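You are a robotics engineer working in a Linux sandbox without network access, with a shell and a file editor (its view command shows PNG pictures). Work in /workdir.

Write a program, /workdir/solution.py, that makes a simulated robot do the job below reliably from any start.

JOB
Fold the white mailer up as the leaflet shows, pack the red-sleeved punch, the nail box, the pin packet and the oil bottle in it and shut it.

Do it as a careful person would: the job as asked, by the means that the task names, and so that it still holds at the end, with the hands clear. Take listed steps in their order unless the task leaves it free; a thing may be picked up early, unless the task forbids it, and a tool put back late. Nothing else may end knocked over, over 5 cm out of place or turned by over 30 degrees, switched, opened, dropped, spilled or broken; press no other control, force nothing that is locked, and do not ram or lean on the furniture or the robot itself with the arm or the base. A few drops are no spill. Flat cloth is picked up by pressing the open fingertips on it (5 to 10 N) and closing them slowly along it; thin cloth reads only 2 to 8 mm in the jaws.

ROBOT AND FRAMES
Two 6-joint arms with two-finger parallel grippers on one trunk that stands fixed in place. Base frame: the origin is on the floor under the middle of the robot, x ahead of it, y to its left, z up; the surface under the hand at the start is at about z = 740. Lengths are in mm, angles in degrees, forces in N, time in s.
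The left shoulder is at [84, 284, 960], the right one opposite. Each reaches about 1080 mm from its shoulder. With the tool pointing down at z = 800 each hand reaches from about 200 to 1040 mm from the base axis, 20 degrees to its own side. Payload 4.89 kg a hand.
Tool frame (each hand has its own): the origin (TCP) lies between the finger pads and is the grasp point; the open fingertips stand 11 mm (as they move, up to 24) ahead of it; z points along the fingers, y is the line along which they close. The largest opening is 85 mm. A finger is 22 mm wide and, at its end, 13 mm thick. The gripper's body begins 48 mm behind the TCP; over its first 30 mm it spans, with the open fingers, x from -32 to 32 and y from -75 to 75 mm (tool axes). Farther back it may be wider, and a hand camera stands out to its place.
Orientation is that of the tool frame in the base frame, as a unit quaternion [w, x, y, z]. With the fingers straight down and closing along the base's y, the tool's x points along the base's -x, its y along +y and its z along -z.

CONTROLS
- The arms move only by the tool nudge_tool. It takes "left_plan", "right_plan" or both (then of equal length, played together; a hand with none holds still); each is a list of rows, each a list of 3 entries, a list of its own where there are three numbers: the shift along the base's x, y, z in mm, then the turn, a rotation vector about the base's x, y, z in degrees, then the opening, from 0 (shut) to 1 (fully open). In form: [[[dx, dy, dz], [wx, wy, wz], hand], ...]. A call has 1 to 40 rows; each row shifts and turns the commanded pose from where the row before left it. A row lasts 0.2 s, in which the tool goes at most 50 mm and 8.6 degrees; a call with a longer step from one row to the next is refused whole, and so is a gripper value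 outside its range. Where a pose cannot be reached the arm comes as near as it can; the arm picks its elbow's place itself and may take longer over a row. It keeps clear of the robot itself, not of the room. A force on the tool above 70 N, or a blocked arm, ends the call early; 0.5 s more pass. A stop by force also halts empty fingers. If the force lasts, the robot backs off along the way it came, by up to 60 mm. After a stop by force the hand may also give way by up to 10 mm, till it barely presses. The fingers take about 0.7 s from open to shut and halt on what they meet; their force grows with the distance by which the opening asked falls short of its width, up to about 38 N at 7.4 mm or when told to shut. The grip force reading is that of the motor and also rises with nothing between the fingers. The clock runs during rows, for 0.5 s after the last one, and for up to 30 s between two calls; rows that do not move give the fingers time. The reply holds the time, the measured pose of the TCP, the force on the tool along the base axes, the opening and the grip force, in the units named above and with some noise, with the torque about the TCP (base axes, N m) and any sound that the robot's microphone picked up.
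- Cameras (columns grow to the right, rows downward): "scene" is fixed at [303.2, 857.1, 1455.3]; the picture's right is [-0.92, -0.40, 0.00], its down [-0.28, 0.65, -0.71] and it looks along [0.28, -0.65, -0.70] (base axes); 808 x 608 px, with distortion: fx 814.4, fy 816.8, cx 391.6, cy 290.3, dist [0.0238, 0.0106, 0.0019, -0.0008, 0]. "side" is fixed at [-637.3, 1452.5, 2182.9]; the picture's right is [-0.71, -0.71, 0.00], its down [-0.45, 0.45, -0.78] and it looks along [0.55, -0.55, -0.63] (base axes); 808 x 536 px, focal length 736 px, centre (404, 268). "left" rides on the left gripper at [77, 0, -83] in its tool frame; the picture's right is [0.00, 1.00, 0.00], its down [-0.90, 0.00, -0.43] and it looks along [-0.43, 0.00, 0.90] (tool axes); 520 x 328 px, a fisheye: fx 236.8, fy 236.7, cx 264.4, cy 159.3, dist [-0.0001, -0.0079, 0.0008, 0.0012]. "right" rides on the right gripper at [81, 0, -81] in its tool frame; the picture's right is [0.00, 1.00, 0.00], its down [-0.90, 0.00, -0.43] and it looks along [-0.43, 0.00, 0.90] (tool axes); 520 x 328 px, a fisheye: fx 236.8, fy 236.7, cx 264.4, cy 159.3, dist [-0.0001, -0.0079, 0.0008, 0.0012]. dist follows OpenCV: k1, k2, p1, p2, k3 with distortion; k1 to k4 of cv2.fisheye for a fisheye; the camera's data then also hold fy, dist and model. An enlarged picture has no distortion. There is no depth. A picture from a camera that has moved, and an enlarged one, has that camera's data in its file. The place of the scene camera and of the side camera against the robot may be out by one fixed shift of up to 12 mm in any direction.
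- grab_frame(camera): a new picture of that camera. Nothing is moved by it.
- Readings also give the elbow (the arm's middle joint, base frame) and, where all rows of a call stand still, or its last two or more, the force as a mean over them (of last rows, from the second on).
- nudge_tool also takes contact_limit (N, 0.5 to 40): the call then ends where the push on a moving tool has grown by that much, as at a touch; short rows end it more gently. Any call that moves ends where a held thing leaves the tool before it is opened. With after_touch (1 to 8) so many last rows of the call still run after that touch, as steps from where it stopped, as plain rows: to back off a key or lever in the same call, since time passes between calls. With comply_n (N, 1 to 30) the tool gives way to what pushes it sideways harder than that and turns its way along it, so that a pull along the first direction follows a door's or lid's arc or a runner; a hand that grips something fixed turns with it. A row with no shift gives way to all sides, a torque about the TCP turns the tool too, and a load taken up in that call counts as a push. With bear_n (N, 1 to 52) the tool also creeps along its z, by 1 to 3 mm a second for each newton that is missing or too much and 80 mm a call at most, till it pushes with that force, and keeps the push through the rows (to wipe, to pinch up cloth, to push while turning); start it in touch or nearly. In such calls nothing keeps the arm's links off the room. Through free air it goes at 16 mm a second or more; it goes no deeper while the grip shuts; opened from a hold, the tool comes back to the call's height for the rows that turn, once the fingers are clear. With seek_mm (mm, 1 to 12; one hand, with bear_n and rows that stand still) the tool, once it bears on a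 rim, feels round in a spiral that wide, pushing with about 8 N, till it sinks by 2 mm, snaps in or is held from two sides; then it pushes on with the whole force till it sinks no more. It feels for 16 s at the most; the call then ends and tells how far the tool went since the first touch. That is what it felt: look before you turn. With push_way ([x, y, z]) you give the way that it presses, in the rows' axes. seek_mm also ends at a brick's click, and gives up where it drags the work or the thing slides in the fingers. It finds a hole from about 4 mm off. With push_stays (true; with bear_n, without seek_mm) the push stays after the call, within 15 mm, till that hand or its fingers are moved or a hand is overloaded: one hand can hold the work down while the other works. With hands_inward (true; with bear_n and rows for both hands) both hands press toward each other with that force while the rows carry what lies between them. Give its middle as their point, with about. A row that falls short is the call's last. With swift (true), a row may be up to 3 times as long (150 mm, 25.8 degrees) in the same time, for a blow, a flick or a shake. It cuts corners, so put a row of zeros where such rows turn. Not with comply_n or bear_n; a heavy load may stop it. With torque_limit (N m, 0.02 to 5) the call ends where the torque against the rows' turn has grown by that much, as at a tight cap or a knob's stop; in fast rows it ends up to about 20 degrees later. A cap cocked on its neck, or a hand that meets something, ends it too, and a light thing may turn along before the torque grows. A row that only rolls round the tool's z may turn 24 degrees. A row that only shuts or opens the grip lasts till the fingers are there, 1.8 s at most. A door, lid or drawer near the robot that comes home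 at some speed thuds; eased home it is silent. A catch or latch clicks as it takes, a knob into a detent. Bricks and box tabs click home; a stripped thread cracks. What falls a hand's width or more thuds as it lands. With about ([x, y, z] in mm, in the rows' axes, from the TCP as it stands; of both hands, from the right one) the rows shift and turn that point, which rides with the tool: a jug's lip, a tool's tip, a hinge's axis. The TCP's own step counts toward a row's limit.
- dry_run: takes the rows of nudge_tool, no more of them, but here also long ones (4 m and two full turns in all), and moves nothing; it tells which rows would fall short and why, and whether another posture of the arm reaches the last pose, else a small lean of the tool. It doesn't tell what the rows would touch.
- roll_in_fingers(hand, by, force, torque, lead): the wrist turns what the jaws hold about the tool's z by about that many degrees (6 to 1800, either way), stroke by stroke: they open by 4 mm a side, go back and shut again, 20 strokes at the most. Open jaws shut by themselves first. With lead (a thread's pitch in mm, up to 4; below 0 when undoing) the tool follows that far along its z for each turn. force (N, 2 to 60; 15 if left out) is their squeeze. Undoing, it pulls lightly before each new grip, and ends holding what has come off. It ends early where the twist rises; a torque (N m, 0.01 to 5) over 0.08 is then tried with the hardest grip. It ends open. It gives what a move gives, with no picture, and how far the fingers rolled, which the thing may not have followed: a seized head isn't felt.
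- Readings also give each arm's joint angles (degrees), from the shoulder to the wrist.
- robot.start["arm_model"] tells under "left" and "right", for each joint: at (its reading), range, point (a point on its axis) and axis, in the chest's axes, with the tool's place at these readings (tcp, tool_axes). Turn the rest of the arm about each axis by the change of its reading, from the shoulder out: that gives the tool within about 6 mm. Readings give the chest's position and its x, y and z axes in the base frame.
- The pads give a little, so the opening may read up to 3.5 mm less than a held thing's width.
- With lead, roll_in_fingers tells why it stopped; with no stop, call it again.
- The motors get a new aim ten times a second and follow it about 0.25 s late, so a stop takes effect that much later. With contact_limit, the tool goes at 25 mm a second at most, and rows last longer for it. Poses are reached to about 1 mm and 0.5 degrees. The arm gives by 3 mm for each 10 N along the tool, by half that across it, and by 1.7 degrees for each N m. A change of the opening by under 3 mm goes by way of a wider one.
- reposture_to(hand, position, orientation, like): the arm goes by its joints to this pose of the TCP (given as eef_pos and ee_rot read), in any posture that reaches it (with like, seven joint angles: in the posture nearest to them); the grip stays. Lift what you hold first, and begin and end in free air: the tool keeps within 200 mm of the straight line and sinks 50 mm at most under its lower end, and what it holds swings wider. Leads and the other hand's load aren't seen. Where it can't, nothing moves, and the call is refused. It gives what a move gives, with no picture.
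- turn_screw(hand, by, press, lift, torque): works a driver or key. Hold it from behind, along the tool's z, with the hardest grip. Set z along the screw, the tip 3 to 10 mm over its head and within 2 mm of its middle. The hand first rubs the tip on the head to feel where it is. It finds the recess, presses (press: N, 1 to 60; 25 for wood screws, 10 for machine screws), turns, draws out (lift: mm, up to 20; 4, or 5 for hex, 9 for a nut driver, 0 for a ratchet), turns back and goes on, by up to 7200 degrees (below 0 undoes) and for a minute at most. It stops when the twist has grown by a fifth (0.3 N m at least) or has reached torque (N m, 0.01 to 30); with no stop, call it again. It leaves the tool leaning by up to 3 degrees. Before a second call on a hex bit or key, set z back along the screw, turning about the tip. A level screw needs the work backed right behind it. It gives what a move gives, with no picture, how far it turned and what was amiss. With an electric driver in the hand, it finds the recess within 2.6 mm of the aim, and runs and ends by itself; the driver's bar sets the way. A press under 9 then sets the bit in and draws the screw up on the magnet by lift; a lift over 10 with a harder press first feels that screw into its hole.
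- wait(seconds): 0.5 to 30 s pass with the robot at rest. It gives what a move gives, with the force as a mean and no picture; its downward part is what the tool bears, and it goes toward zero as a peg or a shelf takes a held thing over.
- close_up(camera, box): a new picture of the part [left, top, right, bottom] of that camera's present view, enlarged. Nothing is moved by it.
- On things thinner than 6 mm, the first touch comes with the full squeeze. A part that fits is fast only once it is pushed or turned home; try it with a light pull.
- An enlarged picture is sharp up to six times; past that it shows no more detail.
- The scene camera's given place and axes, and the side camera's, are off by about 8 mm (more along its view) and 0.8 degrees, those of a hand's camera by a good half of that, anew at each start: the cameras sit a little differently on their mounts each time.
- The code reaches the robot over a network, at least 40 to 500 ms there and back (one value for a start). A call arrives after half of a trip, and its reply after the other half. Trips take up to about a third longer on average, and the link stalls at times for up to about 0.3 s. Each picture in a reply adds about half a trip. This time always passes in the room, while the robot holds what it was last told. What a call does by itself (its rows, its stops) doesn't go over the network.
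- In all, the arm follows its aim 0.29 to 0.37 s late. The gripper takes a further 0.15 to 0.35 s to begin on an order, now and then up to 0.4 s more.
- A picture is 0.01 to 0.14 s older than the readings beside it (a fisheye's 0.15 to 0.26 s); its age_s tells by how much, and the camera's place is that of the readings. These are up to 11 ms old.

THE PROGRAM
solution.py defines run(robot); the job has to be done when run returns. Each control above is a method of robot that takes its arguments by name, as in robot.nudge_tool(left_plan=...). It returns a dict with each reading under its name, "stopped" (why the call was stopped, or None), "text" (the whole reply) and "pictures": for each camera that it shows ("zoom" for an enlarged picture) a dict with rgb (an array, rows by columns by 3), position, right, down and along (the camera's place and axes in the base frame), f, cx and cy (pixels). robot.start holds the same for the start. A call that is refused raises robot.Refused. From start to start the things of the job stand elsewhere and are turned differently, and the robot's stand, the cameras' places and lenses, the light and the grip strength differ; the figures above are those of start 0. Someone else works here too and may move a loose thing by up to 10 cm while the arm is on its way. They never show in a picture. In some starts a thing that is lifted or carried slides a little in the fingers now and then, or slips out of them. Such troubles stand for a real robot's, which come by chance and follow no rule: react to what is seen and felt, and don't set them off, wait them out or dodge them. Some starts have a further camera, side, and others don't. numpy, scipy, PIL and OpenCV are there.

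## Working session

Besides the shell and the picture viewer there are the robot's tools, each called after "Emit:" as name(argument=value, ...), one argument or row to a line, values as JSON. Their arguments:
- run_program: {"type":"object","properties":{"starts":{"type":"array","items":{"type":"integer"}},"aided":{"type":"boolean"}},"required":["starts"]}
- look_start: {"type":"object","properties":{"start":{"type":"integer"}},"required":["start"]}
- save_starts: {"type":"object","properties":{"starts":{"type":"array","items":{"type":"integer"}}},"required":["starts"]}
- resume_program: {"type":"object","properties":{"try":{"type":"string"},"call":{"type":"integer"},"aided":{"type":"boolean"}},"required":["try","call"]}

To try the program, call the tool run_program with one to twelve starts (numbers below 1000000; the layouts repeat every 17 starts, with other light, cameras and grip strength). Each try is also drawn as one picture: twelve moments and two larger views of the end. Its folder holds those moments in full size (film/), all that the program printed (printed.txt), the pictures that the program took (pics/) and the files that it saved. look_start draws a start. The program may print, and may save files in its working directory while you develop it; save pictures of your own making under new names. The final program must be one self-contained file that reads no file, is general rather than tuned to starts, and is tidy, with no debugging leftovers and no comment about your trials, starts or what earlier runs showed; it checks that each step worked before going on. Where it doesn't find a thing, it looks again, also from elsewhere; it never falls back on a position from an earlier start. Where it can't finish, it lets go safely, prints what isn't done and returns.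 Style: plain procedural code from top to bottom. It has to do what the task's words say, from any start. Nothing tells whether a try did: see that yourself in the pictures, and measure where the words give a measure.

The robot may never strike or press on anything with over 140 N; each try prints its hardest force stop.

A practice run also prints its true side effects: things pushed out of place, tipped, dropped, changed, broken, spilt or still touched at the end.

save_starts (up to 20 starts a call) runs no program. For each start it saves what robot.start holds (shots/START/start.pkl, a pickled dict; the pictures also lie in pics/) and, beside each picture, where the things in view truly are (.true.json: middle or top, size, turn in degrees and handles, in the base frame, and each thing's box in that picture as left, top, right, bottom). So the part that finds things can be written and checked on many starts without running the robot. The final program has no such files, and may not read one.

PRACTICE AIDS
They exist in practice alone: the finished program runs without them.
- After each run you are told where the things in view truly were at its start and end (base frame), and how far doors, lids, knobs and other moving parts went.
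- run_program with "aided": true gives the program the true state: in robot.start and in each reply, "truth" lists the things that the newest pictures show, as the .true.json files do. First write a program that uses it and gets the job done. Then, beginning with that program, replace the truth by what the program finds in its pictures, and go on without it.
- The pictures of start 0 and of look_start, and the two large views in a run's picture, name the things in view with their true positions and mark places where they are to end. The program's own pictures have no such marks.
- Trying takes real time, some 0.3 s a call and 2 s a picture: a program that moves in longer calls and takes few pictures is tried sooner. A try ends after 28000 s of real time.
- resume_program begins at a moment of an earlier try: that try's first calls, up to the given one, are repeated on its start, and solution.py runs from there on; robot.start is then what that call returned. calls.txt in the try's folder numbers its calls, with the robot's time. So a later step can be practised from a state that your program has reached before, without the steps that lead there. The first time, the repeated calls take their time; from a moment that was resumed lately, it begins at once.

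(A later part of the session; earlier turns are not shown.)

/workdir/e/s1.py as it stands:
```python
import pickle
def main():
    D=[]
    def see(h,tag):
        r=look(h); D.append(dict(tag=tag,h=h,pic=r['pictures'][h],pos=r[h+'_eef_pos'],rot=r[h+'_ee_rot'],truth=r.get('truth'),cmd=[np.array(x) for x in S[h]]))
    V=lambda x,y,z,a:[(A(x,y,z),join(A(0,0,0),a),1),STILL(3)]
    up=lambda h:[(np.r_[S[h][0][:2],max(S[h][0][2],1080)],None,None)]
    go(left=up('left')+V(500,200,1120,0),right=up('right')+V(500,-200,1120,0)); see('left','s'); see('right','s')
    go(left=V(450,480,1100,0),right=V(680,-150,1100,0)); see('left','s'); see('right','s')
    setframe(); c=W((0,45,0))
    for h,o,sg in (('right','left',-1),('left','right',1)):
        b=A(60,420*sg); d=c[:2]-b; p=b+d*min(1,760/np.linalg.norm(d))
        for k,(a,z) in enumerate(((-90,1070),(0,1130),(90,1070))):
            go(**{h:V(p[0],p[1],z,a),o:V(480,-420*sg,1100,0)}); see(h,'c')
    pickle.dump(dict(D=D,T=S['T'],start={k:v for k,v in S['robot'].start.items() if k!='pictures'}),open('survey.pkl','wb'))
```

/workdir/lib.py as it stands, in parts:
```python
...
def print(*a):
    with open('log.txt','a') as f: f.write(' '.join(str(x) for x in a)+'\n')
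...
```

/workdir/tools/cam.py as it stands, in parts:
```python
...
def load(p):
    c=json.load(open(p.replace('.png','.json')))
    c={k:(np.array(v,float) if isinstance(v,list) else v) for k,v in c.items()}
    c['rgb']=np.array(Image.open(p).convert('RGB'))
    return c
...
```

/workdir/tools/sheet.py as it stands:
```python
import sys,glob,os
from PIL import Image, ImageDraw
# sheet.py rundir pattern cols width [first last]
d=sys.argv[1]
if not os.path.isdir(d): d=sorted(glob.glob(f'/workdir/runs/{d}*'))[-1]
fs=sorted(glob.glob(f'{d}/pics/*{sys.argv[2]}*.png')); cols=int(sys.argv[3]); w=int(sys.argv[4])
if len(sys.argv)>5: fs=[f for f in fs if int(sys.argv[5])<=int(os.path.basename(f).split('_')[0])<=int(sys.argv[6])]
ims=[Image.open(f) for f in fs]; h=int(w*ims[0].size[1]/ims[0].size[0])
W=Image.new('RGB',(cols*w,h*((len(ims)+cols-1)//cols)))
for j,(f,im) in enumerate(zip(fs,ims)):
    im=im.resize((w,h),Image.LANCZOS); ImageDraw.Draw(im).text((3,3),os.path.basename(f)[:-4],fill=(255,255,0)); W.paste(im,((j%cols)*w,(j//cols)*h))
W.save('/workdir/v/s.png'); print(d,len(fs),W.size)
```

Emit:
run_program(
  starts=[0,1,2,3,4,5,6,7,8],
  aided=true,
)

```text
start 0: the program crashed; ended at 4 s after 2 calls; force stops 0; side effects: none; picture: runs/047_start0/film.png
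truly, at the start (base frame, mm): white mailer middle [538.0, 71.0, 741.0], turned -113.0 degrees; red-sleeved punch middle [611.0, -285.0, 762.0], turned 160.0 degrees; white mailer inside top [542.0, 69.0, 743.0], turned -113.0 degrees; nail box middle [792.0, 189.0, 751.0], turned 33.0 degrees; pin packet middle [483.0, 318.0, 749.0], turned -45.0 degrees; oil bottle middle [539.0, 434.0, 749.0], turned -44.0 degrees; leaflet middle [796.0, 475.0, 873.0], turned -84.0 degrees; white mailer right back ear middle [568.0, -84.0, 741.0], turned to 0.0 degrees (shut 90.0, open 0.0); white mailer right lid wing middle [656.0, -109.0, 741.0], turned to 0.0 degrees (shut 90.0, open 0.0); white mailer right outer wall middle [484.0, -57.0, 741.0], turned to -0.0 degrees (shut 90.0, open 0.0); white mailer right wall top middle [471.0, -88.0, 741.0], turned to 0.0 degrees (shut 90.0, open 0.0); white mailer lid middle [702.0, 2.0, 741.0], turned to -0.0 degrees (shut 90.0, open 0.0); white mailer back wall middle [621.0, 36.0, 741.0], turned to -0.0 degrees (shut 90.0, open 0.0); white mailer right inner wall middle [458.0, -119.0, 741.0], turned to 0.0 degrees (shut 90.0, open 0.0); white mailer left inner wall middle [618.0, 261.0, 741.0], turned to 0.0 degrees (shut 90.0, open 0.0); punch rest middle [610.0, -286.0, 745.0], turned 160.0 degrees
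truly, at the end (base frame, mm): white mailer middle [538.0, 71.0, 741.0], turned -113.0 degrees; red-sleeved punch middle [611.0, -285.0, 762.0], turned 160.0 degrees; white mailer inside top [542.0, 69.0, 743.0], turned -113.0 degrees; nail box middle [792.0, 189.0, 751.0], turned 33.0 degrees; pin packet middle [483.0, 318.0, 749.0], turned -45.0 degrees; oil bottle middle [539.0, 434.0, 749.0], turned -44.0 degrees; white mailer left front ear middle [508.0, 226.0, 741.0], turned to -0.0 degrees (shut 90.0, open 0.0); white mailer right inner wall middle [458.0, -119.0, 741.0], turned to 0.0 degrees (shut 90.0, open 0.0); white mailer left outer wall middle [592.0, 199.0, 741.0], turned to -0.0 degrees (shut 90.0, open 0.0); white mailer front wall middle [456.0, 106.0, 741.0], turned to 0.0 degrees (shut 90.0, open 0.0); white mailer right wall top middle [471.0, -88.0, 741.0], turned to 0.0 degrees (shut 90.0, open 0.0); white mailer left wall top middle [605.0, 230.0, 741.0], turned to 0.0 degrees (shut 90.0, open 0.0); white mailer right back ear middle [568.0, -84.0, 741.0], turned to 0.0 degrees (shut 90.0, open 0.0); punch rest middle [610.0, -286.0, 745.0], turned 160.0 degrees; white mailer left inner wall middle [618.0, 261.0, 741.0], turned to 0.0 degrees (shut 90.0, open 0.0); white mailer right outer wall middle [484.0, -57.0, 741.0], turned to -0.0 degrees (shut 90.0, open 0.0)
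truly, parts that move: white mailer right back ear turns from 90 (shut) to 0 (open) degrees: 0 at the start, 0 to 0 on the way, 0 at the end; white mailer right lid wing turns from 90 (shut) to 0 (open) degrees: 0 at the start, 0 to 0 on the way, 0 at the end; white mailer right outer wall turns from 90 (shut) to 0 (open) degrees: -0 at the start, -0 to -0 on the way, -0 at the end; white mailer right wall top turns from 90 (shut) to 0 (open) degrees: 0 at the start, 0 to 0 on the way, 0 at the end; white mailer lid turns from 90 (shut) to 0 (open) degrees: -0 at the start, -0 to -0 on the way, -0 at the end; white mailer back wall turns from 90 (shut) to 0 (open) degrees: -0 at the start, -0 to -0 on the way, -0 at the end; white mailer right inner wall turns from 90 (shut) to 0 (open) degrees: 0 at the start, 0 to 0 on the way, 0 at the end; white mailer left inner wall turns from 90 (shut) to 0 (open) degrees: 0 at the start, 0 to 0 on the way, 0 at the end
Traceback (most recent call last):
  File "solution.py", line 171, in run
    try: main()
         ~~~~^^
  File "solution.py", line 180, in main
    go(left=up('left')+V(500,200,1120,0),right=up('right')+V(500,-200,1120,0)); see('left','s'); see('right','s')
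                                                                                ~~~^^^^^^^^^^^^
  File "solution.py", line 177, in see
    r=look(h); D.append(dict(tag=tag,h=h,pic=r['pictures'][h],pos=r[h+'_eef_pos'],rot=r[h+'_ee_rot'],truth=r.get('truth'),cmd=[np.array(x) for x in S[h]]))
                                                                  ~^^^^^^^^^^^^^^
KeyError: 'left_eef_pos'

start 1: the program crashed; ended at 3 s after 2 calls; force stops 0; side effects: none; picture: runs/047_start1/film.png
truly, at the start (base frame, mm): white mailer middle [602.0, 94.0, 746.0], turned -121.0 degrees; red-sleeved punch middle [618.0, -274.0, 762.0], turned -29.0 degrees; white mailer inside top [606.0, 92.0, 748.0], turned -121.0 degrees; nail box middle [431.0, 204.0, 751.0], turned 145.0 degrees; pin packet middle [575.0, 490.0, 749.0], turned -137.0 degrees; oil bottle middle [489.0, 351.0, 749.0], turned 92.0 degrees; white mailer right inner wall middle [497.0, -83.0, 746.0], turned to 0.2 degrees (shut 90.0, open 0.0); white mailer right back ear middle [611.0, -64.0, 750.0], turned to -0.0 degrees (shut 90.0, open 0.0); white mailer right wall top middle [514.0, -55.0, 746.0], turned to 0.1 degrees (shut 90.0, open 0.0); white mailer right outer wall middle [531.0, -26.0, 746.0], turned to -0.7 degrees (shut 90.0, open 0.0); white mailer right lid wing middle [694.0, -100.0, 750.0], turned to -0.0 degrees (shut 90.0, open 0.0); punch rest middle [619.0, -273.0, 745.0], turned -29.0 degrees; leaflet middle [780.0, 513.0, 873.0], turned -92.0 degrees; white mailer right front ear middle [460.0, 26.0, 742.0], turned to 0.5 degrees (shut 90.0, open 0.0); white mailer back wall middle [679.0, 48.0, 750.0], turned to -2.8 degrees (shut 90.0, open 0.0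); white mailer left front ear middle [594.0, 251.0, 742.0], turned to 0.3 degrees (shut 90.0, open 0.0)
truly, at the end (base frame, mm): white mailer middle [604.0, 97.0, 746.0], turned -121.0 degrees; red-sleeved punch middle [618.0, -274.0, 762.0], turned -29.0 degrees; white mailer inside top [608.0, 95.0, 747.0], turned -121.0 degrees; nail box middle [431.0, 204.0, 751.0], turned 145.0 degrees; pin packet middle [575.0, 490.0, 749.0], turned -137.0 degrees; oil bottle middle [489.0, 351.0, 749.0], turned 92.0 degrees; white mailer front wall middle [528.0, 142.0, 742.0], turned to 2.9 degrees (shut 90.0, open 0.0); white mailer left front ear middle [596.0, 254.0, 742.0], turned to 0.4 degrees (shut 90.0, open 0.0); white mailer right inner wall middle [499.0, -81.0, 746.0], turned to 0.2 degrees (shut 90.0, open 0.0); punch rest middle [619.0, -273.0, 745.0], turned -29.0 degrees; white mailer right wall top middle [516.0, -52.0, 746.0], turned to 0.1 degrees (shut 90.0, open 0.0); white mailer right back ear middle [613.0, -61.0, 750.0], turned to -0.0 degrees (shut 90.0, open 0.0); white mailer left outer wall middle [676.0, 216.0, 745.0], turned to -0.4 degrees (shut 90.0, open 0.0); white mailer right outer wall middle [533.0, -23.0, 746.0], turned to -0.3 degrees (shut 90.0, open 0.0); white mailer right front ear middle [462.0, 29.0, 742.0], turned to 0.5 degrees (shut 90.0, open 0.0); white mailer left wall top middle [693.0, 245.0, 745.0], turned to 0.8 degrees (shut 90.0, open 0.0)
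truly, parts that move: white mailer right inner wall turns from 90 (shut) to 0 (open) degrees: 0.2 at the start, 0.2 to 0.2 on the way, 0.2 at the end; white mailer right back ear turns from 90 (shut) to 0 (open) degrees: -0 at the start, -0 to -0 on the way, -0 at the end; white mailer right wall top turns from 90 (shut) to 0 (open) degrees: 0.1 at the start, 0.1 to 0.1 on the way, 0.1 at the end; white mailer right outer wall turns from 90 (shut) to 0 (open) degrees: -0.7 at the start, -0.7 to -0.7 on the way, -0.7 at the end; white mailer right lid wing turns from 90 (shut) to 0 (open) degrees: -0 at the start, -0 to -0 on the way, -0 at the end; white mailer right front ear turns from 90 (shut) to 0 (open) degrees: 0.5 at the start, 0.5 to 0.5 on the way, 0.5 at the end; white mailer back wall turns from 90 (shut) to 0 (open) degrees: -2.8 at the start, -2.8 to -2.8 on the way, -2.8 at the end; white mailer left front ear turns from 90 (shut) to 0 (open) degrees: 0.3 at the start, 0.3 to 0.3 on the way, 0.3 at the end
Traceback (most recent call last):
  File "solution.py", line 171, in run
    try: main()
         ~~~~^^
  File "solution.py", line 180, in main
    go(left=up('left')+V(500,200,1120,0),right=up('right')+V(500,-200,1120,0)); see('left','s'); see('right','s')
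                                                                                ~~~^^^^^^^^^^^^
  File "solution.py", line 177, in see
    r=look(h); D.append(dict(tag=tag,h=h,pic=r['pictures'][h],pos=r[h+'_eef_pos'],rot=r[h+'_ee_rot'],truth=r.get('truth'),cmd=[np.array(x) for x in S[h]]))
                                                                  ~^^^^^^^^^^^^^^
KeyError: 'left_eef_pos'

start 2: the program crashed; ended at 3 s after 2 calls; force stops 0; side effects: none; picture: runs/047_start2/film.png
truly, at the start (base frame, mm): white mailer middle [568.0, -81.0, 741.0], turned -38.0 degrees; red-sleeved punch middle [537.0, -304.0, 762.0], turned -52.0 degrees; white mailer inside top [571.0, -78.0, 743.0], turned -38.0 degrees; nail box middle [597.0, 319.0, 751.0], turned 25.0 degrees; pin packet middle [578.0, 204.0, 749.0], turned -97.0 degrees; oil bottle middle [486.0, 246.0, 749.0], turned -30.0 degrees; white mailer right front ear middle [618.0, -231.0, 741.0], turned to -0.0 degrees (shut 90.0, open 0.0); white mailer right wall top middle [705.0, -187.0, 741.0], turned to 0.0 degrees (shut 90.0, open 0.0); white mailer right inner wall middle [731.0, -208.0, 741.0], turned to 0.0 degrees (shut 90.0, open 0.0); white mailer right outer wall middle [678.0, -166.0, 741.0], turned to -0.0 degrees (shut 90.0, open 0.0); punch rest middle [538.0, -304.0, 745.0], turned -52.0 degrees; white mailer right back ear middle [726.0, -92.0, 741.0], turned to 0.0 degrees (shut 90.0, open 0.0); white mailer left lid wing middle [584.0, 133.0, 741.0], turned to 0.0 degrees (shut 90.0, open 0.0); white mailer front wall middle [514.0, -151.0, 741.0], turned to 0.0 degrees (shut 90.0, open 0.0); leaflet middle [817.0, 471.0, 873.0], turned -88.0 degrees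; white mailer back wall middle [624.0, -10.0, 741.0], turned to -0.0 degrees (shut 90.0, open 0.0)
truly, at the end (base frame, mm): white mailer middle [568.0, -81.0, 741.0], turned -38.0 degrees; red-sleeved punch middle [537.0, -304.0, 762.0], turned -52.0 degrees; white mailer inside top [571.0, -78.0, 743.0], turned -38.0 degrees; nail box middle [597.0, 319.0, 751.0], turned 25.0 degrees; pin packet middle [578.0, 204.0, 749.0], turned -97.0 degrees; oil bottle middle [486.0, 246.0, 749.0], turned -30.0 degrees; white mailer front wall middle [514.0, -151.0, 741.0], turned to 0.0 degrees (shut 90.0, open 0.0); punch rest middle [538.0, -304.0, 745.0], turned -52.0 degrees; white mailer left lid wing middle [584.0, 133.0, 741.0], turned to 0.0 degrees (shut 90.0, open 0.0); white mailer right front ear middle [618.0, -231.0, 741.0], turned to -0.0 degrees (shut 90.0, open 0.0); white mailer left back ear middle [519.0, 69.0, 741.0], turned to 0.0 degrees (shut 90.0, open 0.0); white mailer left front ear middle [411.0, -70.0, 741.0], turned to -0.0 degrees (shut 90.0, open 0.0); white mailer left inner wall middle [406.0, 46.0, 741.0], turned to 0.0 degrees (shut 90.0, open 0.0); white mailer right outer wall middle [678.0, -166.0, 741.0], turned to -0.0 degrees (shut 90.0, open 0.0); white mailer left wall top middle [432.0, 25.0, 741.0], turned to 0.0 degrees (shut 90.0, open 0.0); white mailer left outer wall middle [459.0, 5.0, 741.0], turned to -0.0 degrees (shut 90.0, open 0.0)
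truly, parts that move: white mailer right front ear turns from 90 (shut) to 0 (open) degrees: -0 at the start, -0 to -0 on the way, -0 at the end; white mailer right wall top turns from 90 (shut) to 0 (open) degrees: 0 at the start, 0 to 0 on the way, 0 at the end; white mailer right inner wall turns from 90 (shut) to 0 (open) degrees: 0 at the start, 0 to 0 on the way, 0 at the end; white mailer right outer wall turns from 90 (shut) to 0 (open) degrees: -0 at the start, -0 to -0 on the way, -0 at the end; white mailer right back ear turns from 90 (shut) to 0 (open) degrees: 0 at the start, 0 to 0 on the way, 0 at the end; white mailer left lid wing turns from 90 (shut) to 0 (open) degrees: 0 at the start, 0 to 0 on the way, 0 at the end; white mailer front wall turns from 90 (shut) to 0 (open) degrees: 0 at the start, 0 to 0 on the way, 0 at the end; white mailer back wall turns from 90 (shut) to 0 (open) degrees: -0 at the start, -0 to -0 on the way, -0 at the end
Traceback (most recent call last):
  File "solution.py", line 171, in run
    try: main()
         ~~~~^^
  File "solution.py", line 180, in main
    go(left=up('left')+V(500,200,1120,0),right=up('right')+V(500,-200,1120,0)); see('left','s'); see('right','s')
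                                                                                ~~~^^^^^^^^^^^^
  File "solution.py", line 177, in see
    r=look(h); D.append(dict(tag=tag,h=h,pic=r['pictures'][h],pos=r[h+'_eef_pos'],rot=r[h+'_ee_rot'],truth=r.get('truth'),cmd=[np.array(x) for x in S[h]]))
                                                                  ~^^^^^^^^^^^^^^
KeyError: 'left_eef_pos'

start 3: the program crashed; ended at 4 s after 2 calls; force stops 0; side effects: none; picture: runs/047_start3/film.png
truly, at the start (base frame, mm): white mailer middle [609.0, -106.0, 741.0], turned 57.0 degrees; red-sleeved punch middle [500.0, -408.0, 762.0], turned 121.0 degrees; white mailer inside top [606.0, -104.0, 743.0], turned 57.0 degrees; nail box middle [612.0, 369.0, 751.0], turned -141.0 degrees; pin packet middle [507.0, 263.0, 749.0], turned -53.0 degrees; oil bottle middle [622.0, 265.0, 749.0], turned -92.0 degrees; leaflet middle [855.0, 369.0, 873.0], turned -82.0 degrees; white mailer left outer wall middle [534.0, -223.0, 741.0], turned to -0.0 degrees (shut 90.0, open 0.0); white mailer left front ear middle [612.0, -264.0, 741.0], turned to -0.0 degrees (shut 90.0, open 0.0); white mailer left wall top middle [516.0, -251.0, 741.0], turned to 0.0 degrees (shut 90.0, open 0.0); white mailer left inner wall middle [498.0, -279.0, 741.0], turned to 0.0 degrees (shut 90.0, open 0.0); white mailer left back ear middle [464.0, -168.0, 741.0], turned to 0.0 degrees (shut 90.0, open 0.0); white mailer front wall middle [684.0, -154.0, 741.0], turned to 0.0 degrees (shut 90.0, open 0.0); white mailer back wall middle [534.0, -57.0, 741.0], turned to -0.0 degrees (shut 90.0, open 0.0); punch rest middle [499.0, -409.0, 745.0], turned 121.0 degrees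; white mailer left lid wing middle [395.0, -110.0, 741.0], turned to 0.0 degrees (shut 90.0, open 0.0)
truly, at the end (base frame, mm): white mailer middle [609.0, -106.0, 741.0], turned 57.0 degrees; red-sleeved punch middle [500.0, -408.0, 762.0], turned 121.0 degrees; white mailer inside top [606.0, -104.0, 743.0], turned 57.0 degrees; nail box middle [612.0, 369.0, 751.0], turned -141.0 degrees; pin packet middle [507.0, 263.0, 749.0], turned -53.0 degrees; oil bottle middle [622.0, 265.0, 749.0], turned -92.0 degrees; white mailer left outer wall middle [534.0, -223.0, 741.0], turned to -0.0 degrees (shut 90.0, open 0.0); white mailer left back ear middle [464.0, -168.0, 741.0], turned to 0.0 degrees (shut 90.0, open 0.0); white mailer left wall top middle [516.0, -251.0, 741.0], turned to 0.0 degrees (shut 90.0, open 0.0); white mailer left inner wall middle [498.0, -279.0, 741.0], turned to 0.0 degrees (shut 90.0, open 0.0); white mailer right lid wing middle [524.0, 91.0, 741.0], turned to 0.0 degrees (shut 90.0, open 0.0); white mailer left front ear middle [612.0, -264.0, 741.0], turned to -0.0 degrees (shut 90.0, open 0.0); white mailer left lid wing middle [395.0, -110.0, 741.0], turned to 0.0 degrees (shut 90.0, open 0.0); white mailer back wall middle [534.0, -57.0, 741.0], turned to -0.0 degrees (shut 90.0, open 0.0); white mailer right back ear middle [606.0, 52.0, 741.0], turned to 0.0 degrees (shut 90.0, open 0.0); white mailer front wall middle [684.0, -154.0, 741.0], turned to 0.0 degrees (shut 90.0, open 0.0)
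truly, parts that move: white mailer left outer wall turns from 90 (shut) to 0 (open) degrees: -0 at the start, -0 to -0 on the way, -0 at the end; white mailer left front ear turns from 90 (shut) to 0 (open) degrees: -0 at the start, -0 to -0 on the way, -0 at the end; white mailer left wall top turns from 90 (shut) to 0 (open) degrees: 0 at the start, 0 to 0 on the way, 0 at the end; white mailer left inner wall turns from 90 (shut) to 0 (open) degrees: 0 at the start, 0 to 0 on the way, 0 at the end; white mailer left back ear turns from 90 (shut) to 0 (open) degrees: 0 at the start, 0 to 0 on the way, 0 at the end; white mailer front wall turns from 90 (shut) to 0 (open) degrees: 0 at the start, 0 to 0 on the way, 0 at the end; white mailer back wall turns from 90 (shut) to 0 (open) degrees: -0 at the start, -0 to -0 on the way, -0 at the end; white mailer left lid wing turns from 90 (shut) to 0 (open) degrees: 0 at the start, 0 to 0 on the way, 0 at the end
Traceback (most recent call last):
  File "solution.py", line 171, in run
    try: main()
         ~~~~^^
  File "solution.py", line 180, in main
    go(left=up('left')+V(500,200,1120,0),right=up('right')+V(500,-200,1120,0)); see('left','s'); see('right','s')
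                                                                                ~~~^^^^^^^^^^^^
  File "solution.py", line 177, in see
    r=look(h); D.append(dict(tag=tag,h=h,pic=r['pictures'][h],pos=r[h+'_eef_pos'],rot=r[h+'_ee_rot'],truth=r.get('truth'),cmd=[np.array(x) for x in S[h]]))
                                                                  ~^^^^^^^^^^^^^^
KeyError: 'left_eef_pos'

start 4: the program crashed; ended at 2 s after 2 calls; force stops 0; side effects: none; picture: runs/047_start4/film.png
truly, at the start (base frame, mm): white mailer middle [575.0, -139.0, 741.0], turned -86.0 degrees; red-sleeved punch middle [576.0, -459.0, 762.0], turned -48.0 degrees; white mailer inside top [579.0, -139.0, 743.0], turned -86.0 degrees; nail box middle [560.0, 330.0, 751.0], turned -100.0 degrees; pin packet middle [723.0, 122.0, 749.0], turned 125.0 degrees; oil bottle middle [718.0, 273.0, 749.0], turned 101.0 degrees; white mailer right front ear middle [497.0, -277.0, 741.0], turned to -0.0 degrees (shut 90.0, open 0.0); white mailer front wall middle [486.0, -146.0, 741.0], turned to 0.0 degrees (shut 90.0, open 0.0); white mailer right outer wall middle [586.0, -278.0, 741.0], turned to -0.0 degrees (shut 90.0, open 0.0); white mailer right wall top middle [589.0, -312.0, 741.0], turned to 0.0 degrees (shut 90.0, open 0.0); white mailer right inner wall middle [591.0, -345.0, 741.0], turned to 0.0 degrees (shut 90.0, open 0.0); white mailer right back ear middle [673.0, -263.0, 741.0], turned to 0.0 degrees (shut 90.0, open 0.0); white mailer left inner wall middle [559.0, 66.0, 741.0], turned to 0.0 degrees (shut 90.0, open 0.0); white mailer back wall middle [665.0, -132.0, 741.0], turned to -0.0 degrees (shut 90.0, open 0.0); white mailer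 left front ear middle [477.0, -16.0, 741.0], turned to -0.0 degrees (shut 90.0, open 0.0); white mailer left wall top middle [562.0, 33.0, 741.0], turned to 0.0 degrees (shut 90.0, open 0.0)
truly, at the end (base frame, mm): white mailer middle [575.0, -139.0, 741.0], turned -86.0 degrees; red-sleeved punch middle [576.0, -459.0, 762.0], turned -48.0 degrees; white mailer inside top [579.0, -139.0, 743.0], turned -86.0 degrees; nail box middle [560.0, 330.0, 751.0], turned -100.0 degrees; pin packet middle [723.0, 122.0, 749.0], turned 125.0 degrees; oil bottle middle [718.0, 273.0, 749.0], turned 101.0 degrees; white mailer front wall middle [486.0, -146.0, 741.0], turned to 0.0 degrees (shut 90.0, open 0.0); white mailer right front ear middle [497.0, -277.0, 741.0], turned to -0.0 degrees (shut 90.0, open 0.0); white mailer right outer wall middle [586.0, -278.0, 741.0], turned to -0.0 degrees (shut 90.0, open 0.0); white mailer right wall top middle [589.0, -312.0, 741.0], turned to 0.0 degrees (shut 90.0, open 0.0); white mailer left inner wall middle [559.0, 66.0, 741.0], turned to 0.0 degrees (shut 90.0, open 0.0); white mailer right inner wall middle [591.0, -345.0, 741.0], turned to 0.0 degrees (shut 90.0, open 0.0); white mailer back wall middle [665.0, -132.0, 741.0], turned to -0.0 degrees (shut 90.0, open 0.0); white mailer left wall top middle [562.0, 33.0, 741.0], turned to 0.0 degrees (shut 90.0, open 0.0); white mailer right back ear middle [673.0, -263.0, 741.0], turned to 0.0 degrees (shut 90.0, open 0.0); white mailer left front ear middle [477.0, -16.0, 741.0], turned to -0.0 degrees (shut 90.0, open 0.0)
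truly, parts that move: white mailer right front ear turns from 90 (shut) to 0 (open) degrees: -0 at the start, -0 to -0 on the way, -0 at the end; white mailer front wall turns from 90 (shut) to 0 (open) degrees: 0 at the start, 0 to 0 on the way, 0 at the end; white mailer right outer wall turns from 90 (shut) to 0 (open) degrees: -0 at the start, -0 to -0 on the way, -0 at the end; white mailer right wall top turns from 90 (shut) to 0 (open) degrees: 0 at the start, 0 to 0 on the way, 0 at the end; white mailer right inner wall turns from 90 (shut) to 0 (open) degrees: 0 at the start, 0 to 0 on the way, 0 at the end; white mailer right back ear turns from 90 (shut) to 0 (open) degrees: 0 at the start, 0 to 0 on the way, 0 at the end; white mailer left inner wall turns from 90 (shut) to 0 (open) degrees: 0 at the start, 0 to 0 on the way, 0 at the end; white mailer back wall turns from 90 (shut) to 0 (open) degrees: -0 at the start, -0 to -0 on the way, -0 at the end
Traceback (most recent call last):
  File "solution.py", line 171, in run
    try: main()
         ~~~~^^
  File "solution.py", line 180, in main
    go(left=up('left')+V(500,200,1120,0),right=up('right')+V(500,-200,1120,0)); see('left','s'); see('right','s')
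                                                                                ~~~^^^^^^^^^^^^
  File "solution.py", line 177, in see
    r=look(h); D.append(dict(tag=tag,h=h,pic=r['pictures'][h],pos=r[h+'_eef_pos'],rot=r[h+'_ee_rot'],truth=r.get('truth'),cmd=[np.array(x) for x in S[h]]))
                                                                  ~^^^^^^^^^^^^^^
KeyError: 'left_eef_pos'

start 5: the program crashed; ended at 3 s after 2 calls; force stops 0; side effects: none; picture: runs/047_start5/film.png
truly, at the start (base frame, mm): white mailer middle [765.0, -58.0, 741.0], turned 18.0 degrees; red-sleeved punch middle [647.0, -373.0, 762.0], turned -21.0 degrees; white mailer inside top [764.0, -54.0, 743.0], turned 18.0 degrees; nail box middle [509.0, 237.0, 751.0], turned 95.0 degrees; pin packet middle [745.0, 347.0, 749.0], turned -129.0 degrees; oil bottle middle [661.0, 384.0, 749.0], turned 90.0 degrees; white mailer left inner wall middle [569.0, -123.0, 741.0], turned to 0.0 degrees (shut 90.0, open 0.0); white mailer left wall top middle [601.0, -113.0, 741.0], turned to 0.0 degrees (shut 90.0, open 0.0); white mailer tuck flap middle [682.0, 190.0, 741.0], turned to -0.0 degrees (shut 90.0, open 0.0); leaflet middle [929.0, 444.0, 873.0], turned -86.0 degrees; white mailer left outer wall middle [633.0, -102.0, 741.0], turned to -0.0 degrees (shut 90.0, open 0.0); white mailer left front ear middle [668.0, -183.0, 741.0], turned to -0.0 degrees (shut 90.0, open 0.0); white mailer left back ear middle [613.0, -16.0, 741.0], turned to 0.0 degrees (shut 90.0, open 0.0); punch rest middle [648.0, -372.0, 745.0], turned -21.0 degrees; white mailer lid middle [709.0, 110.0, 741.0], turned to -0.0 degrees (shut 90.0, open 0.0); white mailer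 right lid wing middle [822.0, 149.0, 741.0], turned to 0.0 degrees (shut 90.0, open 0.0)
truly, at the end (base frame, mm): white mailer middle [765.0, -58.0, 741.0], turned 18.0 degrees; red-sleeved punch middle [647.0, -373.0, 762.0], turned -21.0 degrees; white mailer inside top [764.0, -54.0, 743.0], turned 18.0 degrees; nail box middle [509.0, 237.0, 751.0], turned 95.0 degrees; pin packet middle [745.0, 347.0, 749.0], turned -129.0 degrees; oil bottle middle [661.0, 384.0, 749.0], turned 90.0 degrees; white mailer left inner wall middle [569.0, -123.0, 741.0], turned to 0.0 degrees (shut 90.0, open 0.0); white mailer left wall top middle [601.0, -113.0, 741.0], turned to 0.0 degrees (shut 90.0, open 0.0); white mailer left lid wing middle [595.0, 73.0, 741.0], turned to 0.0 degrees (shut 90.0, open 0.0); white mailer left outer wall middle [633.0, -102.0, 741.0], turned to -0.0 degrees (shut 90.0, open 0.0); white mailer left front ear middle [668.0, -183.0, 741.0], turned to -0.0 degrees (shut 90.0, open 0.0); white mailer tuck flap middle [682.0, 190.0, 741.0], turned to -0.0 degrees (shut 90.0, open 0.0); white mailer left back ear middle [613.0, -16.0, 741.0], turned to 0.0 degrees (shut 90.0, open 0.0); punch rest middle [648.0, -372.0, 745.0], turned -21.0 degrees; white mailer lid middle [709.0, 110.0, 741.0], turned to -0.0 degrees (shut 90.0, open 0.0)
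truly, parts that move: white mailer left inner wall turns from 90 (shut) to 0 (open) degrees: 0 at the start, 0 to 0 on the way, 0 at the end; white mailer left wall top turns from 90 (shut) to 0 (open) degrees: 0 at the start, 0 to 0 on the way, 0 at the end; white mailer tuck flap turns from 90 (shut) to 0 (open) degrees: -0 at the start, -0 to -0 on the way, -0 at the end; white mailer left outer wall turns from 90 (shut) to 0 (open) degrees: -0 at the start, -0 to -0 on the way, -0 at the end; white mailer left front ear turns from 90 (shut) to 0 (open) degrees: -0 at the start, -0 to -0 on the way, -0 at the end; white mailer left back ear turns from 90 (shut) to 0 (open) degrees: 0 at the start, 0 to 0 on the way, 0 at the end; white mailer lid turns from 90 (shut) to 0 (open) degrees: -0 at the start, -0 to -0 on the way, -0 at the end; white mailer right lid wing turns from 90 (shut) to 0 (open) degrees: 0 at the start, 0 to 0 on the way, 0 at the end
Traceback (most recent call last):
  File "solution.py", line 171, in run
    try: main()
         ~~~~^^
  File "solution.py", line 180, in main
    go(left=up('left')+V(500,200,1120,0),right=up('right')+V(500,-200,1120,0)); see('left','s'); see('right','s')
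                                                                                ~~~^^^^^^^^^^^^
  File "solution.py", line 177, in see
    r=look(h); D.append(dict(tag=tag,h=h,pic=r['pictures'][h],pos=r[h+'_eef_pos'],rot=r[h+'_ee_rot'],truth=r.get('truth'),cmd=[np.array(x) for x in S[h]]))
                                                                  ~^^^^^^^^^^^^^^
KeyError: 'left_eef_pos'

start 6: the program crashed; ended at 4 s after 2 calls; force stops 0; side effects: none; picture: runs/047_start6/film.png
truly, at the start (base frame, mm): white mailer middle [721.0, 20.0, 741.0], turned 53.0 degrees; red-sleeved punch middle [632.0, -284.0, 762.0], turned -137.0 degrees; white mailer inside top [718.0, 23.0, 743.0], turned 53.0 degrees; nail box middle [631.0, 357.0, 751.0], turned -156.0 degrees; pin packet middle [772.0, 376.0, 749.0], turned 119.0 degrees; oil bottle middle [528.0, 281.0, 749.0], turned -168.0 degrees; white mailer left inner wall middle [598.0, -145.0, 741.0], turned to 0.0 degrees (shut 90.0, open 0.0); punch rest middle [633.0, -285.0, 745.0], turned -137.0 degrees; white mailer left wall top middle [618.0, -118.0, 741.0], turned to 0.0 degrees (shut 90.0, open 0.0); white mailer left front ear middle [713.0, -138.0, 741.0], turned to -0.0 degrees (shut 90.0, open 0.0); white mailer left outer wall middle [638.0, -91.0, 741.0], turned to -0.0 degrees (shut 90.0, open 0.0); white mailer left back ear middle [572.0, -32.0, 741.0], turned to 0.0 degrees (shut 90.0, open 0.0); leaflet middle [939.0, 500.0, 873.0], turned -90.0 degrees; white mailer front wall middle [793.0, -33.0, 741.0], turned to 0.0 degrees (shut 90.0, open 0.0); white mailer right lid wing middle [650.0, 223.0, 741.0], turned to 0.0 degrees (shut 90.0, open 0.0);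 white mailer left lid wing middle [507.0, 32.0, 741.0], turned to 0.0 degrees (shut 90.0, open 0.0)
truly, at the end (base frame, mm): white mailer middle [721.0, 20.0, 741.0], turned 53.0 degrees; red-sleeved punch middle [632.0, -284.0, 762.0], turned -137.0 degrees; white mailer inside top [718.0, 23.0, 743.0], turned 53.0 degrees; nail box middle [631.0, 357.0, 751.0], turned -156.0 degrees; pin packet middle [772.0, 376.0, 749.0], turned 119.0 degrees; oil bottle middle [528.0, 281.0, 749.0], turned -168.0 degrees; white mailer tuck flap middle [512.0, 177.0, 741.0], turned to -0.0 degrees (shut 90.0, open 0.0); white mailer lid middle [579.0, 127.0, 741.0], turned to -0.0 degrees (shut 90.0, open 0.0); white mailer left inner wall middle [598.0, -145.0, 741.0], turned to 0.0 degrees (shut 90.0, open 0.0); white mailer right lid wing middle [650.0, 223.0, 741.0], turned to 0.0 degrees (shut 90.0, open 0.0); white mailer left wall top middle [618.0, -118.0, 741.0], turned to 0.0 degrees (shut 90.0, open 0.0); punch rest middle [633.0, -285.0, 745.0], turned -137.0 degrees; white mailer left lid wing middle [507.0, 32.0, 741.0], turned to 0.0 degrees (shut 90.0, open 0.0); white mailer left outer wall middle [638.0, -91.0, 741.0], turned to -0.0 degrees (shut 90.0, open 0.0); white mailer left back ear middle [572.0, -32.0, 741.0], turned to 0.0 degrees (shut 90.0, open 0.0); white mailer back wall middle [650.0, 74.0, 741.0], turned to -0.0 degrees (shut 90.0, open 0.0)
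truly, parts that move: white mailer left inner wall turns from 90 (shut) to 0 (open) degrees: 0 at the start, 0 to 0 on the way, 0 at the end; white mailer left wall top turns from 90 (shut) to 0 (open) degrees: 0 at the start, 0 to 0 on the way, 0 at the end; white mailer left front ear turns from 90 (shut) to 0 (open) degrees: -0 at the start, -0 to -0 on the way, -0 at the end; white mailer left outer wall turns from 90 (shut) to 0 (open) degrees: -0 at the start, -0 to -0 on the way, -0 at the end; white mailer left back ear turns from 90 (shut) to 0 (open) degrees: 0 at the start, 0 to 0 on the way, 0 at the end; white mailer front wall turns from 90 (shut) to 0 (open) degrees: 0 at the start, 0 to 0 on the way, 0 at the end; white mailer right lid wing turns from 90 (shut) to 0 (open) degrees: 0 at the start, 0 to 0 on the way, 0 at the end; white mailer left lid wing turns from 90 (shut) to 0 (open) degrees: 0 at the start, 0 to 0 on the way, 0 at the end
Traceback (most recent call last):
  File "solution.py", line 171, in run
    try: main()
         ~~~~^^
  File "solution.py", line 180, in main
    go(left=up('left')+V(500,200,1120,0),right=up('right')+V(500,-200,1120,0)); see('left','s'); see('right','s')
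                                                                                ~~~^^^^^^^^^^^^
  File "solution.py", line 177, in see
    r=look(h); D.append(dict(tag=tag,h=h,pic=r['pictures'][h],pos=r[h+'_eef_pos'],rot=r[h+'_ee_rot'],truth=r.get('truth'),cmd=[np.array(x) for x in S[h]]))
                                                                  ~^^^^^^^^^^^^^^
KeyError: 'left_eef_pos'

start 7: the program crashed; ended at 4 s after 2 calls; force stops 0; side effects: none; picture: runs/047_start7/film.png
truly, at the start (base frame, mm): white mailer middle [715.0, -142.0, 749.0], turned -27.0 degrees; red-sleeved punch middle [681.0, -409.0, 762.0], turned -45.0 degrees; white mailer inside top [717.0, -138.0, 750.0], turned -27.0 degrees; nail box middle [522.0, 158.0, 751.0], turned 0.0 degrees; pin packet middle [633.0, 157.0, 749.0], turned -138.0 degrees; oil bottle middle [448.0, 82.0, 749.0], turned 87.0 degrees; punch rest middle [682.0, -408.0, 745.0], turned -45.0 degrees; white mailer front wall middle [674.0, -221.0, 749.0], turned to 0.0 degrees (shut 90.0, open 0.0); white mailer right front ear middle [791.0, -280.0, 758.0], turned to -0.0 degrees (shut 90.0, open 0.0); white mailer left front ear middle [558.0, -160.0, 742.0], turned to 2.9 degrees (shut 90.0, open 0.0); leaflet middle [858.0, 354.0, 873.0], turned -87.0 degrees; white mailer right outer wall middle [838.0, -206.0, 757.0], turned to -1.2 degrees (shut 90.0, open 0.0); white mailer right wall top middle [868.0, -221.0, 759.0], turned to -0.0 degrees (shut 90.0, open 0.0); white mailer right inner wall middle [898.0, -236.0, 760.0], turned to -0.0 degrees (shut 90.0, open 0.0); white mailer left outer wall middle [591.0, -78.0, 742.0], turned to 3.4 degrees (shut 90.0,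 open 0.0); white mailer left lid wing middle [690.0, 71.0, 742.0], turned to 3.6 degrees (shut 90.0, open 0.0)
truly, at the end (base frame, mm): white mailer middle [718.0, -130.0, 750.0], turned -26.0 degrees; red-sleeved punch middle [681.0, -409.0, 762.0], turned -45.0 degrees; white mailer inside top [719.0, -127.0, 751.0], turned -26.0 degrees; nail box middle [522.0, 158.0, 751.0], turned 0.0 degrees; pin packet middle [633.0, 157.0, 749.0], turned -138.0 degrees; oil bottle middle [448.0, 82.0, 749.0], turned 87.0 degrees; white mailer left front ear middle [561.0, -151.0, 742.0], turned to 2.5 degrees (shut 90.0, open 0.0); white mailer left wall top middle [563.0, -54.0, 742.0], turned to 0.6 degrees (shut 90.0, open 0.0); white mailer left outer wall middle [593.0, -69.0, 742.0], turned to 3.0 degrees (shut 90.0, open 0.0); white mailer front wall middle [678.0, -210.0, 750.0], turned to 0.0 degrees (shut 90.0, open 0.0); white mailer left inner wall middle [533.0, -39.0, 742.0], turned to 0.4 degrees (shut 90.0, open 0.0); white mailer left lid wing middle [690.0, 82.0, 742.0], turned to 3.6 degrees (shut 90.0, open 0.0); white mailer left back ear middle [640.0, 7.0, 742.0], turned to 2.9 degrees (shut 90.0, open 0.0)
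truly, parts that move: white mailer front wall turns from 90 (shut) to 0 (open) degrees: 0 at the start, 0 to 0 on the way, 0 at the end; white mailer right front ear turns from 90 (shut) to 0 (open) degrees: -0 at the start, -0 to -0 on the way, -0 at the end; white mailer left front ear turns from 90 (shut) to 0 (open) degrees: 2.9 at the start, 2.9 to 2.9 on the way, 2.9 at the end; white mailer right outer wall turns from 90 (shut) to 0 (open) degrees: -1.2 at the start, -1.2 to -1.2 on the way, -1.2 at the end; white mailer right wall top turns from 90 (shut) to 0 (open) degrees: -0 at the start, -0 to -0 on the way, -0 at the end; white mailer right inner wall turns from 90 (shut) to 0 (open) degrees: -0 at the start, -0 to -0 on the way, -0 at the end; white mailer left outer wall turns from 90 (shut) to 0 (open) degrees: 3.4 at the start, 3.4 to 3.4 on the way, 3.4 at the end; white mailer left lid wing turns from 90 (shut) to 0 (open) degrees: 3.6 at the start, 3.6 to 3.6 on the way, 3.6 at the end
Traceback (most recent call last):
  File "solution.py", line 171, in run
    try: main()
         ~~~~^^
  File "solution.py", line 180, in main
    go(left=up('left')+V(500,200,1120,0),right=up('right')+V(500,-200,1120,0)); see('left','s'); see('right','s')
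                                                                                ~~~^^^^^^^^^^^^
  File "solution.py", line 177, in see
    r=look(h); D.append(dict(tag=tag,h=h,pic=r['pictures'][h],pos=r[h+'_eef_pos'],rot=r[h+'_ee_rot'],truth=r.get('truth'),cmd=[np.array(x) for x in S[h]]))
                                                                  ~^^^^^^^^^^^^^^
KeyError: 'left_eef_pos'

start 8: the program crashed; ended at 3 s after 2 calls; force stops 0; side effects: none; picture: runs/047_start8/film.png
truly, at the start (base frame, mm): white mailer middle [770.0, -105.0, 742.0], turned -43.0 degrees; red-sleeved punch middle [691.0, -367.0, 762.0], turned -76.0 degrees; white mailer inside top [773.0, -102.0, 743.0], turned -43.0 degrees; nail box middle [575.0, 330.0, 751.0], turned 53.0 degrees; pin packet middle [575.0, 185.0, 749.0], turned 125.0 degrees; oil bottle middle [680.0, 142.0, 749.0], turned -89.0 degrees; punch rest middle [692.0, -367.0, 745.0], turned -76.0 degrees; white mailer left inner wall middle [620.0, 36.0, 742.0], turned to -0.0 degrees (shut 90.0, open 0.0); white mailer front wall middle [709.0, -170.0, 742.0], turned to 0.0 degrees (shut 90.0, open 0.0); white mailer right front ear middle [805.0, -259.0, 742.0], turned to 0.0 degrees (shut 90.0, open 0.0); white mailer left wall top middle [644.0, 14.0, 742.0], turned to -0.0 degrees (shut 90.0, open 0.0); white mailer left back ear middle [735.0, 49.0, 743.0], turned to 0.0 degrees (shut 90.0, open 0.0); white mailer left front ear middle [614.0, -79.0, 742.0], turned to -0.0 degrees (shut 90.0, open 0.0); white mailer left lid wing middle [806.0, 107.0, 744.0], turned to 0.0 degrees (shut 90.0, open 0.0); white mailer left outer wall middle [669.0, -10.0, 742.0], turned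 to -0.0 degrees (shut 90.0, open 0.0); white mailer right outer wall middle [871.0, -201.0, 742.0], turned to 0.0 degrees (shut 90.0, open 0.0)
truly, at the end (base frame, mm): white mailer middle [770.0, -105.0, 742.0], turned -43.0 degrees; red-sleeved punch middle [691.0, -367.0, 762.0], turned -76.0 degrees; white mailer inside top [773.0, -102.0, 743.0], turned -43.0 degrees; nail box middle [575.0, 330.0, 751.0], turned 53.0 degrees; pin packet middle [575.0, 185.0, 749.0], turned 125.0 degrees; oil bottle middle [680.0, 142.0, 749.0], turned -89.0 degrees; white mailer left front ear middle [614.0, -79.0, 742.0], turned to -0.0 degrees (shut 90.0, open 0.0); white mailer left inner wall middle [620.0, 36.0, 742.0], turned to -0.0 degrees (shut 90.0, open 0.0); white mailer front wall middle [709.0, -170.0, 742.0], turned to 0.0 degrees (shut 90.0, open 0.0); white mailer left wall top middle [644.0, 14.0, 742.0], turned to -0.0 degrees (shut 90.0, open 0.0)
truly, parts that move: white mailer left inner wall turns from 90 (shut) to 0 (open) degrees: -0 at the start, -0 to -0 on the way, -0 at the end; white mailer front wall turns from 90 (shut) to 0 (open) degrees: 0 at the start, 0 to 0 on the way, 0 at the end; white mailer right front ear turns from 90 (shut) to 0 (open) degrees: 0 at the start, 0 to 0 on the way, 0 at the end; white mailer left wall top turns from 90 (shut) to 0 (open) degrees: -0 at the start, -0 to -0 on the way, -0 at the end; white mailer left back ear turns from 90 (shut) to 0 (open) degrees: 0 at the start, 0 to 0 on the way, 0 at the end; white mailer left front ear turns from 90 (shut) to 0 (open) degrees: -0 at the start, -0 to -0 on the way, -0 at the end; white mailer left lid wing turns from 90 (shut) to 0 (open) degrees: 0 at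 the start, 0 to 0 on the way, 0 at the end; white mailer left outer wall turns from 90 (shut) to 0 (open) degrees: -0 at the start, -0 to -0 on the way, -0 at the end
Traceback (most recent call last):
  File "solution.py", line 171, in run
    try: main()
         ~~~~^^
  File "solution.py", line 180, in main
    go(left=up('left')+V(500,200,1120,0),right=up('right')+V(500,-200,1120,0)); see('left','s'); see('right','s')
                                                                                ~~~^^^^^^^^^^^^
  File "solution.py", line 177, in see
    r=look(h); D.append(dict(tag=tag,h=h,pic=r['pictures'][h],pos=r[h+'_eef_pos'],rot=r[h+'_ee_rot'],truth=r.get('truth'),cmd=[np.array(x) for x in S[h]]))
                                                                  ~^^^^^^^^^^^^^^
KeyError: 'left_eef_pos'
```

```bash
cd /workdir && sed -i "s/pos=r\[h+'_eef_pos'\],rot=r\[h+'_ee_rot'\]/pos=S['r'][h+'_eef_pos'],rot=S['r'][h+'_ee_rot'],keys=list(r),t=S['r']['t']/" e/s1.py && ./mk e/s1.py
```

```text
(no output)
```

Emit:
run_program(
  starts=[7],
  aided=true,
)

```text
start 7: the program ran to its end; ended at 38 s after 18 calls; force stops 0; side effects: none; picture: runs/048_start7/film.png
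truly, at the start (base frame, mm): white mailer middle [715.0, -142.0, 749.0], turned -27.0 degrees; red-sleeved punch middle [681.0, -409.0, 762.0], turned -45.0 degrees; white mailer inside top [717.0, -138.0, 750.0], turned -27.0 degrees; nail box middle [522.0, 158.0, 751.0], turned 0.0 degrees; pin packet middle [633.0, 157.0, 749.0], turned -138.0 degrees; oil bottle middle [448.0, 82.0, 749.0], turned 87.0 degrees; punch rest middle [682.0, -408.0, 745.0], turned -45.0 degrees; white mailer front wall middle [674.0, -221.0, 749.0], turned to 0.0 degrees (shut 90.0, open 0.0); white mailer right front ear middle [791.0, -280.0, 758.0], turned to -0.0 degrees (shut 90.0, open 0.0); white mailer left front ear middle [558.0, -160.0, 742.0], turned to 2.9 degrees (shut 90.0, open 0.0); leaflet middle [858.0, 354.0, 873.0], turned -87.0 degrees; white mailer right outer wall middle [838.0, -206.0, 757.0], turned to -1.2 degrees (shut 90.0, open 0.0); white mailer right wall top middle [868.0, -221.0, 759.0], turned to -0.0 degrees (shut 90.0, open 0.0); white mailer right inner wall middle [898.0, -236.0, 760.0], turned to -0.0 degrees (shut 90.0, open 0.0); white mailer left outer wall middle [591.0, -78.0, 742.0], turned to 3.4 degrees (shut 90.0, open 0.0); white mailer left lid wing middle [690.0, 71.0, 742.0], turned to 3.6 degrees (shut 90.0, open 0.0)
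truly, at the end (base frame, mm): white mailer middle [758.0, -95.0, 748.0], turned -19.0 degrees; red-sleeved punch middle [681.0, -409.0, 762.0], turned -45.0 degrees; white mailer inside top [759.0, -91.0, 750.0], turned -19.0 degrees; nail box middle [522.0, 158.0, 751.0], turned 0.0 degrees; pin packet middle [633.0, 157.0, 749.0], turned -138.0 degrees; oil bottle middle [448.0, 82.0, 749.0], turned 87.0 degrees; white mailer left outer wall middle [626.0, -50.0, 742.0], turned to 2.3 degrees (shut 90.0, open 0.0); white mailer left back ear middle [662.0, 31.0, 742.0], turned to 2.1 degrees (shut 90.0, open 0.0); white mailer left wall top middle [594.0, -39.0, 742.0], turned to 0.7 degrees (shut 90.0, open 0.0); white mailer back wall middle [787.0, -10.0, 748.0], turned to 0.0 degrees (shut 90.0, open 0.0); white mailer left inner wall middle [563.0, -28.0, 742.0], turned to 0.7 degrees (shut 90.0, open 0.0); white mailer left front ear middle [605.0, -136.0, 742.0], turned to 2.0 degrees (shut 90.0, open 0.0); white mailer left lid wing middle [703.0, 113.0, 742.0], turned to 1.4 degrees (shut 90.0, open 0.0); white mailer front wall middle [728.0, -179.0, 748.0], turned to 0.0 degrees (shut 90.0, open 0.0); white mailer lid middle [815.0, 73.0, 748.0], turned to 0.2 degrees (shut 90.0, open 0.0); white mailer right back ear middle [910.0, -54.0, 755.0], turned to -0.0 degrees (shut 90.0, open 0.0)
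truly, parts that move: white mailer front wall turns from 90 (shut) to 0 (open) degrees: 0 at the start, 0 to 0 on the way, 0 at the end; white mailer right front ear turns from 90 (shut) to 0 (open) degrees: -0 at the start, -0 to -0 on the way, -0 at the end; white mailer left front ear turns from 90 (shut) to 0 (open) degrees: 2.9 at the start, 2.9 to 2.9 on the way, 2.9 at the end; white mailer right outer wall turns from 90 (shut) to 0 (open) degrees: -1.2 at the start, -1.2 to -1.2 on the way, -1.2 at the end; white mailer right wall top turns from 90 (shut) to 0 (open) degrees: -0 at the start, -0 to -0 on the way, -0 at the end; white mailer right inner wall turns from 90 (shut) to 0 (open) degrees: -0 at the start, -0 to -0 on the way, -0 at the end; white mailer left outer wall turns from 90 (shut) to 0 (open) degrees: 3.4 at the start, 3.4 to 3.4 on the way, 3.4 at the end; white mailer left lid wing turns from 90 (shut) to 0 (open) degrees: 3.6 at the start, 3.6 to 3.6 on the way, 3.6 at the end
```

```bash
cd /workdir && python3 tools/sheet.py 048 '*' 4 400; ./lg; python3 -c "
import pickle,numpy as np
d=pickle.load(open('runs/048_start7/survey.pkl','rb'))
for v in d['D']:
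    m=[t for t in v['truth'] if t['name']=='white mailer']
    print(v['t'],v['h'],v['pos'],np.round(v['cmd'][0],1),v['rot'],[(t['centre'],t['yaw'],t['tilt']) for t in m])
print(v['keys'],{k:x for k,x in v['pic'].items() if k!='rgb'})
"
```

```text
/workdir/runs/048_start7 14 (1600, 1008)
048_start7 10:01
3.2 left [500.4, 202.4, 1120.4] [ 500.  200. 1120.] [0.0, 0.0, 1.0, 0.0] [([717.0, -131.0, 750.0], -26.0, 4)]
3.2 right [498.4, -200.1, 1119.1] [ 500. -200. 1120.] [0.0, 0.0, 1.0, 0.0] [([718.0, -130.0, 750.0], -26.0, 4)]
7.6 left [450.2, 480.1, 1098.5] [ 450.  480. 1100.] [0.0, 0.0, 1.0, 0.0] [([722.0, -122.0, 750.0], -26.0, 4)]
7.6 right [677.4, -152.1, 1097.5] [ 680. -150. 1100.] [0.0, 0.0, 1.0, 0.0] [([723.0, -121.0, 750.0], -26.0, 4)]
13.0 right [739.4, -83.0, 1070.7] [ 740.5  -81.6 1070. ] [0.003, 0.707, 0.707, 0.002] [([737.0, -117.0, 746.0], -23.0, 2)]
17.8 right [740.1, -80.2, 1131.2] [ 740.5  -81.6 1130. ] [0.002, 0.0, 1.0, -0.001] [([758.0, -109.0, 749.0], -20.0, 4)]
22.5 right [739.1, -82.9, 1070.2] [ 740.5  -81.6 1070. ] [-0.001, -0.706, 0.708, 0.0] [([758.0, -100.0, 752.0], -19.0, 5)]
27.4 left [676.3, -29.2, 1070.8] [ 672.9  -29.4 1070. ] [0.0, 0.706, 0.708, 0.001] [([757.0, -95.0, 747.0], -19.0, 3)]
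32.1 left [674.0, -28.9, 1132.0] [ 672.9  -29.4 1130. ] [0.001, 0.0, 1.0, 0.001] [([758.0, -95.0, 748.0], -19.0, 3)]
36.8 left [674.5, -27.5, 1070.1] [ 672.9  -29.4 1070. ] [-0.001, -0.706, 0.708, 0.001] [([758.0, -95.0, 748.0], -19.0, 3)]
['stopped', 'text', 'taken', 'truth', 'pictures'] {'position': array([ 675.2, -104.9, 1153.5]), 'right': array([-1.    ,  0.0033,  0.0016]), 'down': array([0.0037, 0.9042, 0.4271]), 'along': array([-0.    ,  0.4271, -0.9042]), 'f': 236.8, 'cx': 264.4, 'cy': 159.3, 'fy': 236.7, 'dist': array([-0.0001, -0.0079,  0.0008,  0.0012]), 'model': 'fisheye', 'age_s': 0.244}cat: /workdir/runs/048_start7/log.txt: No such file or directory
```

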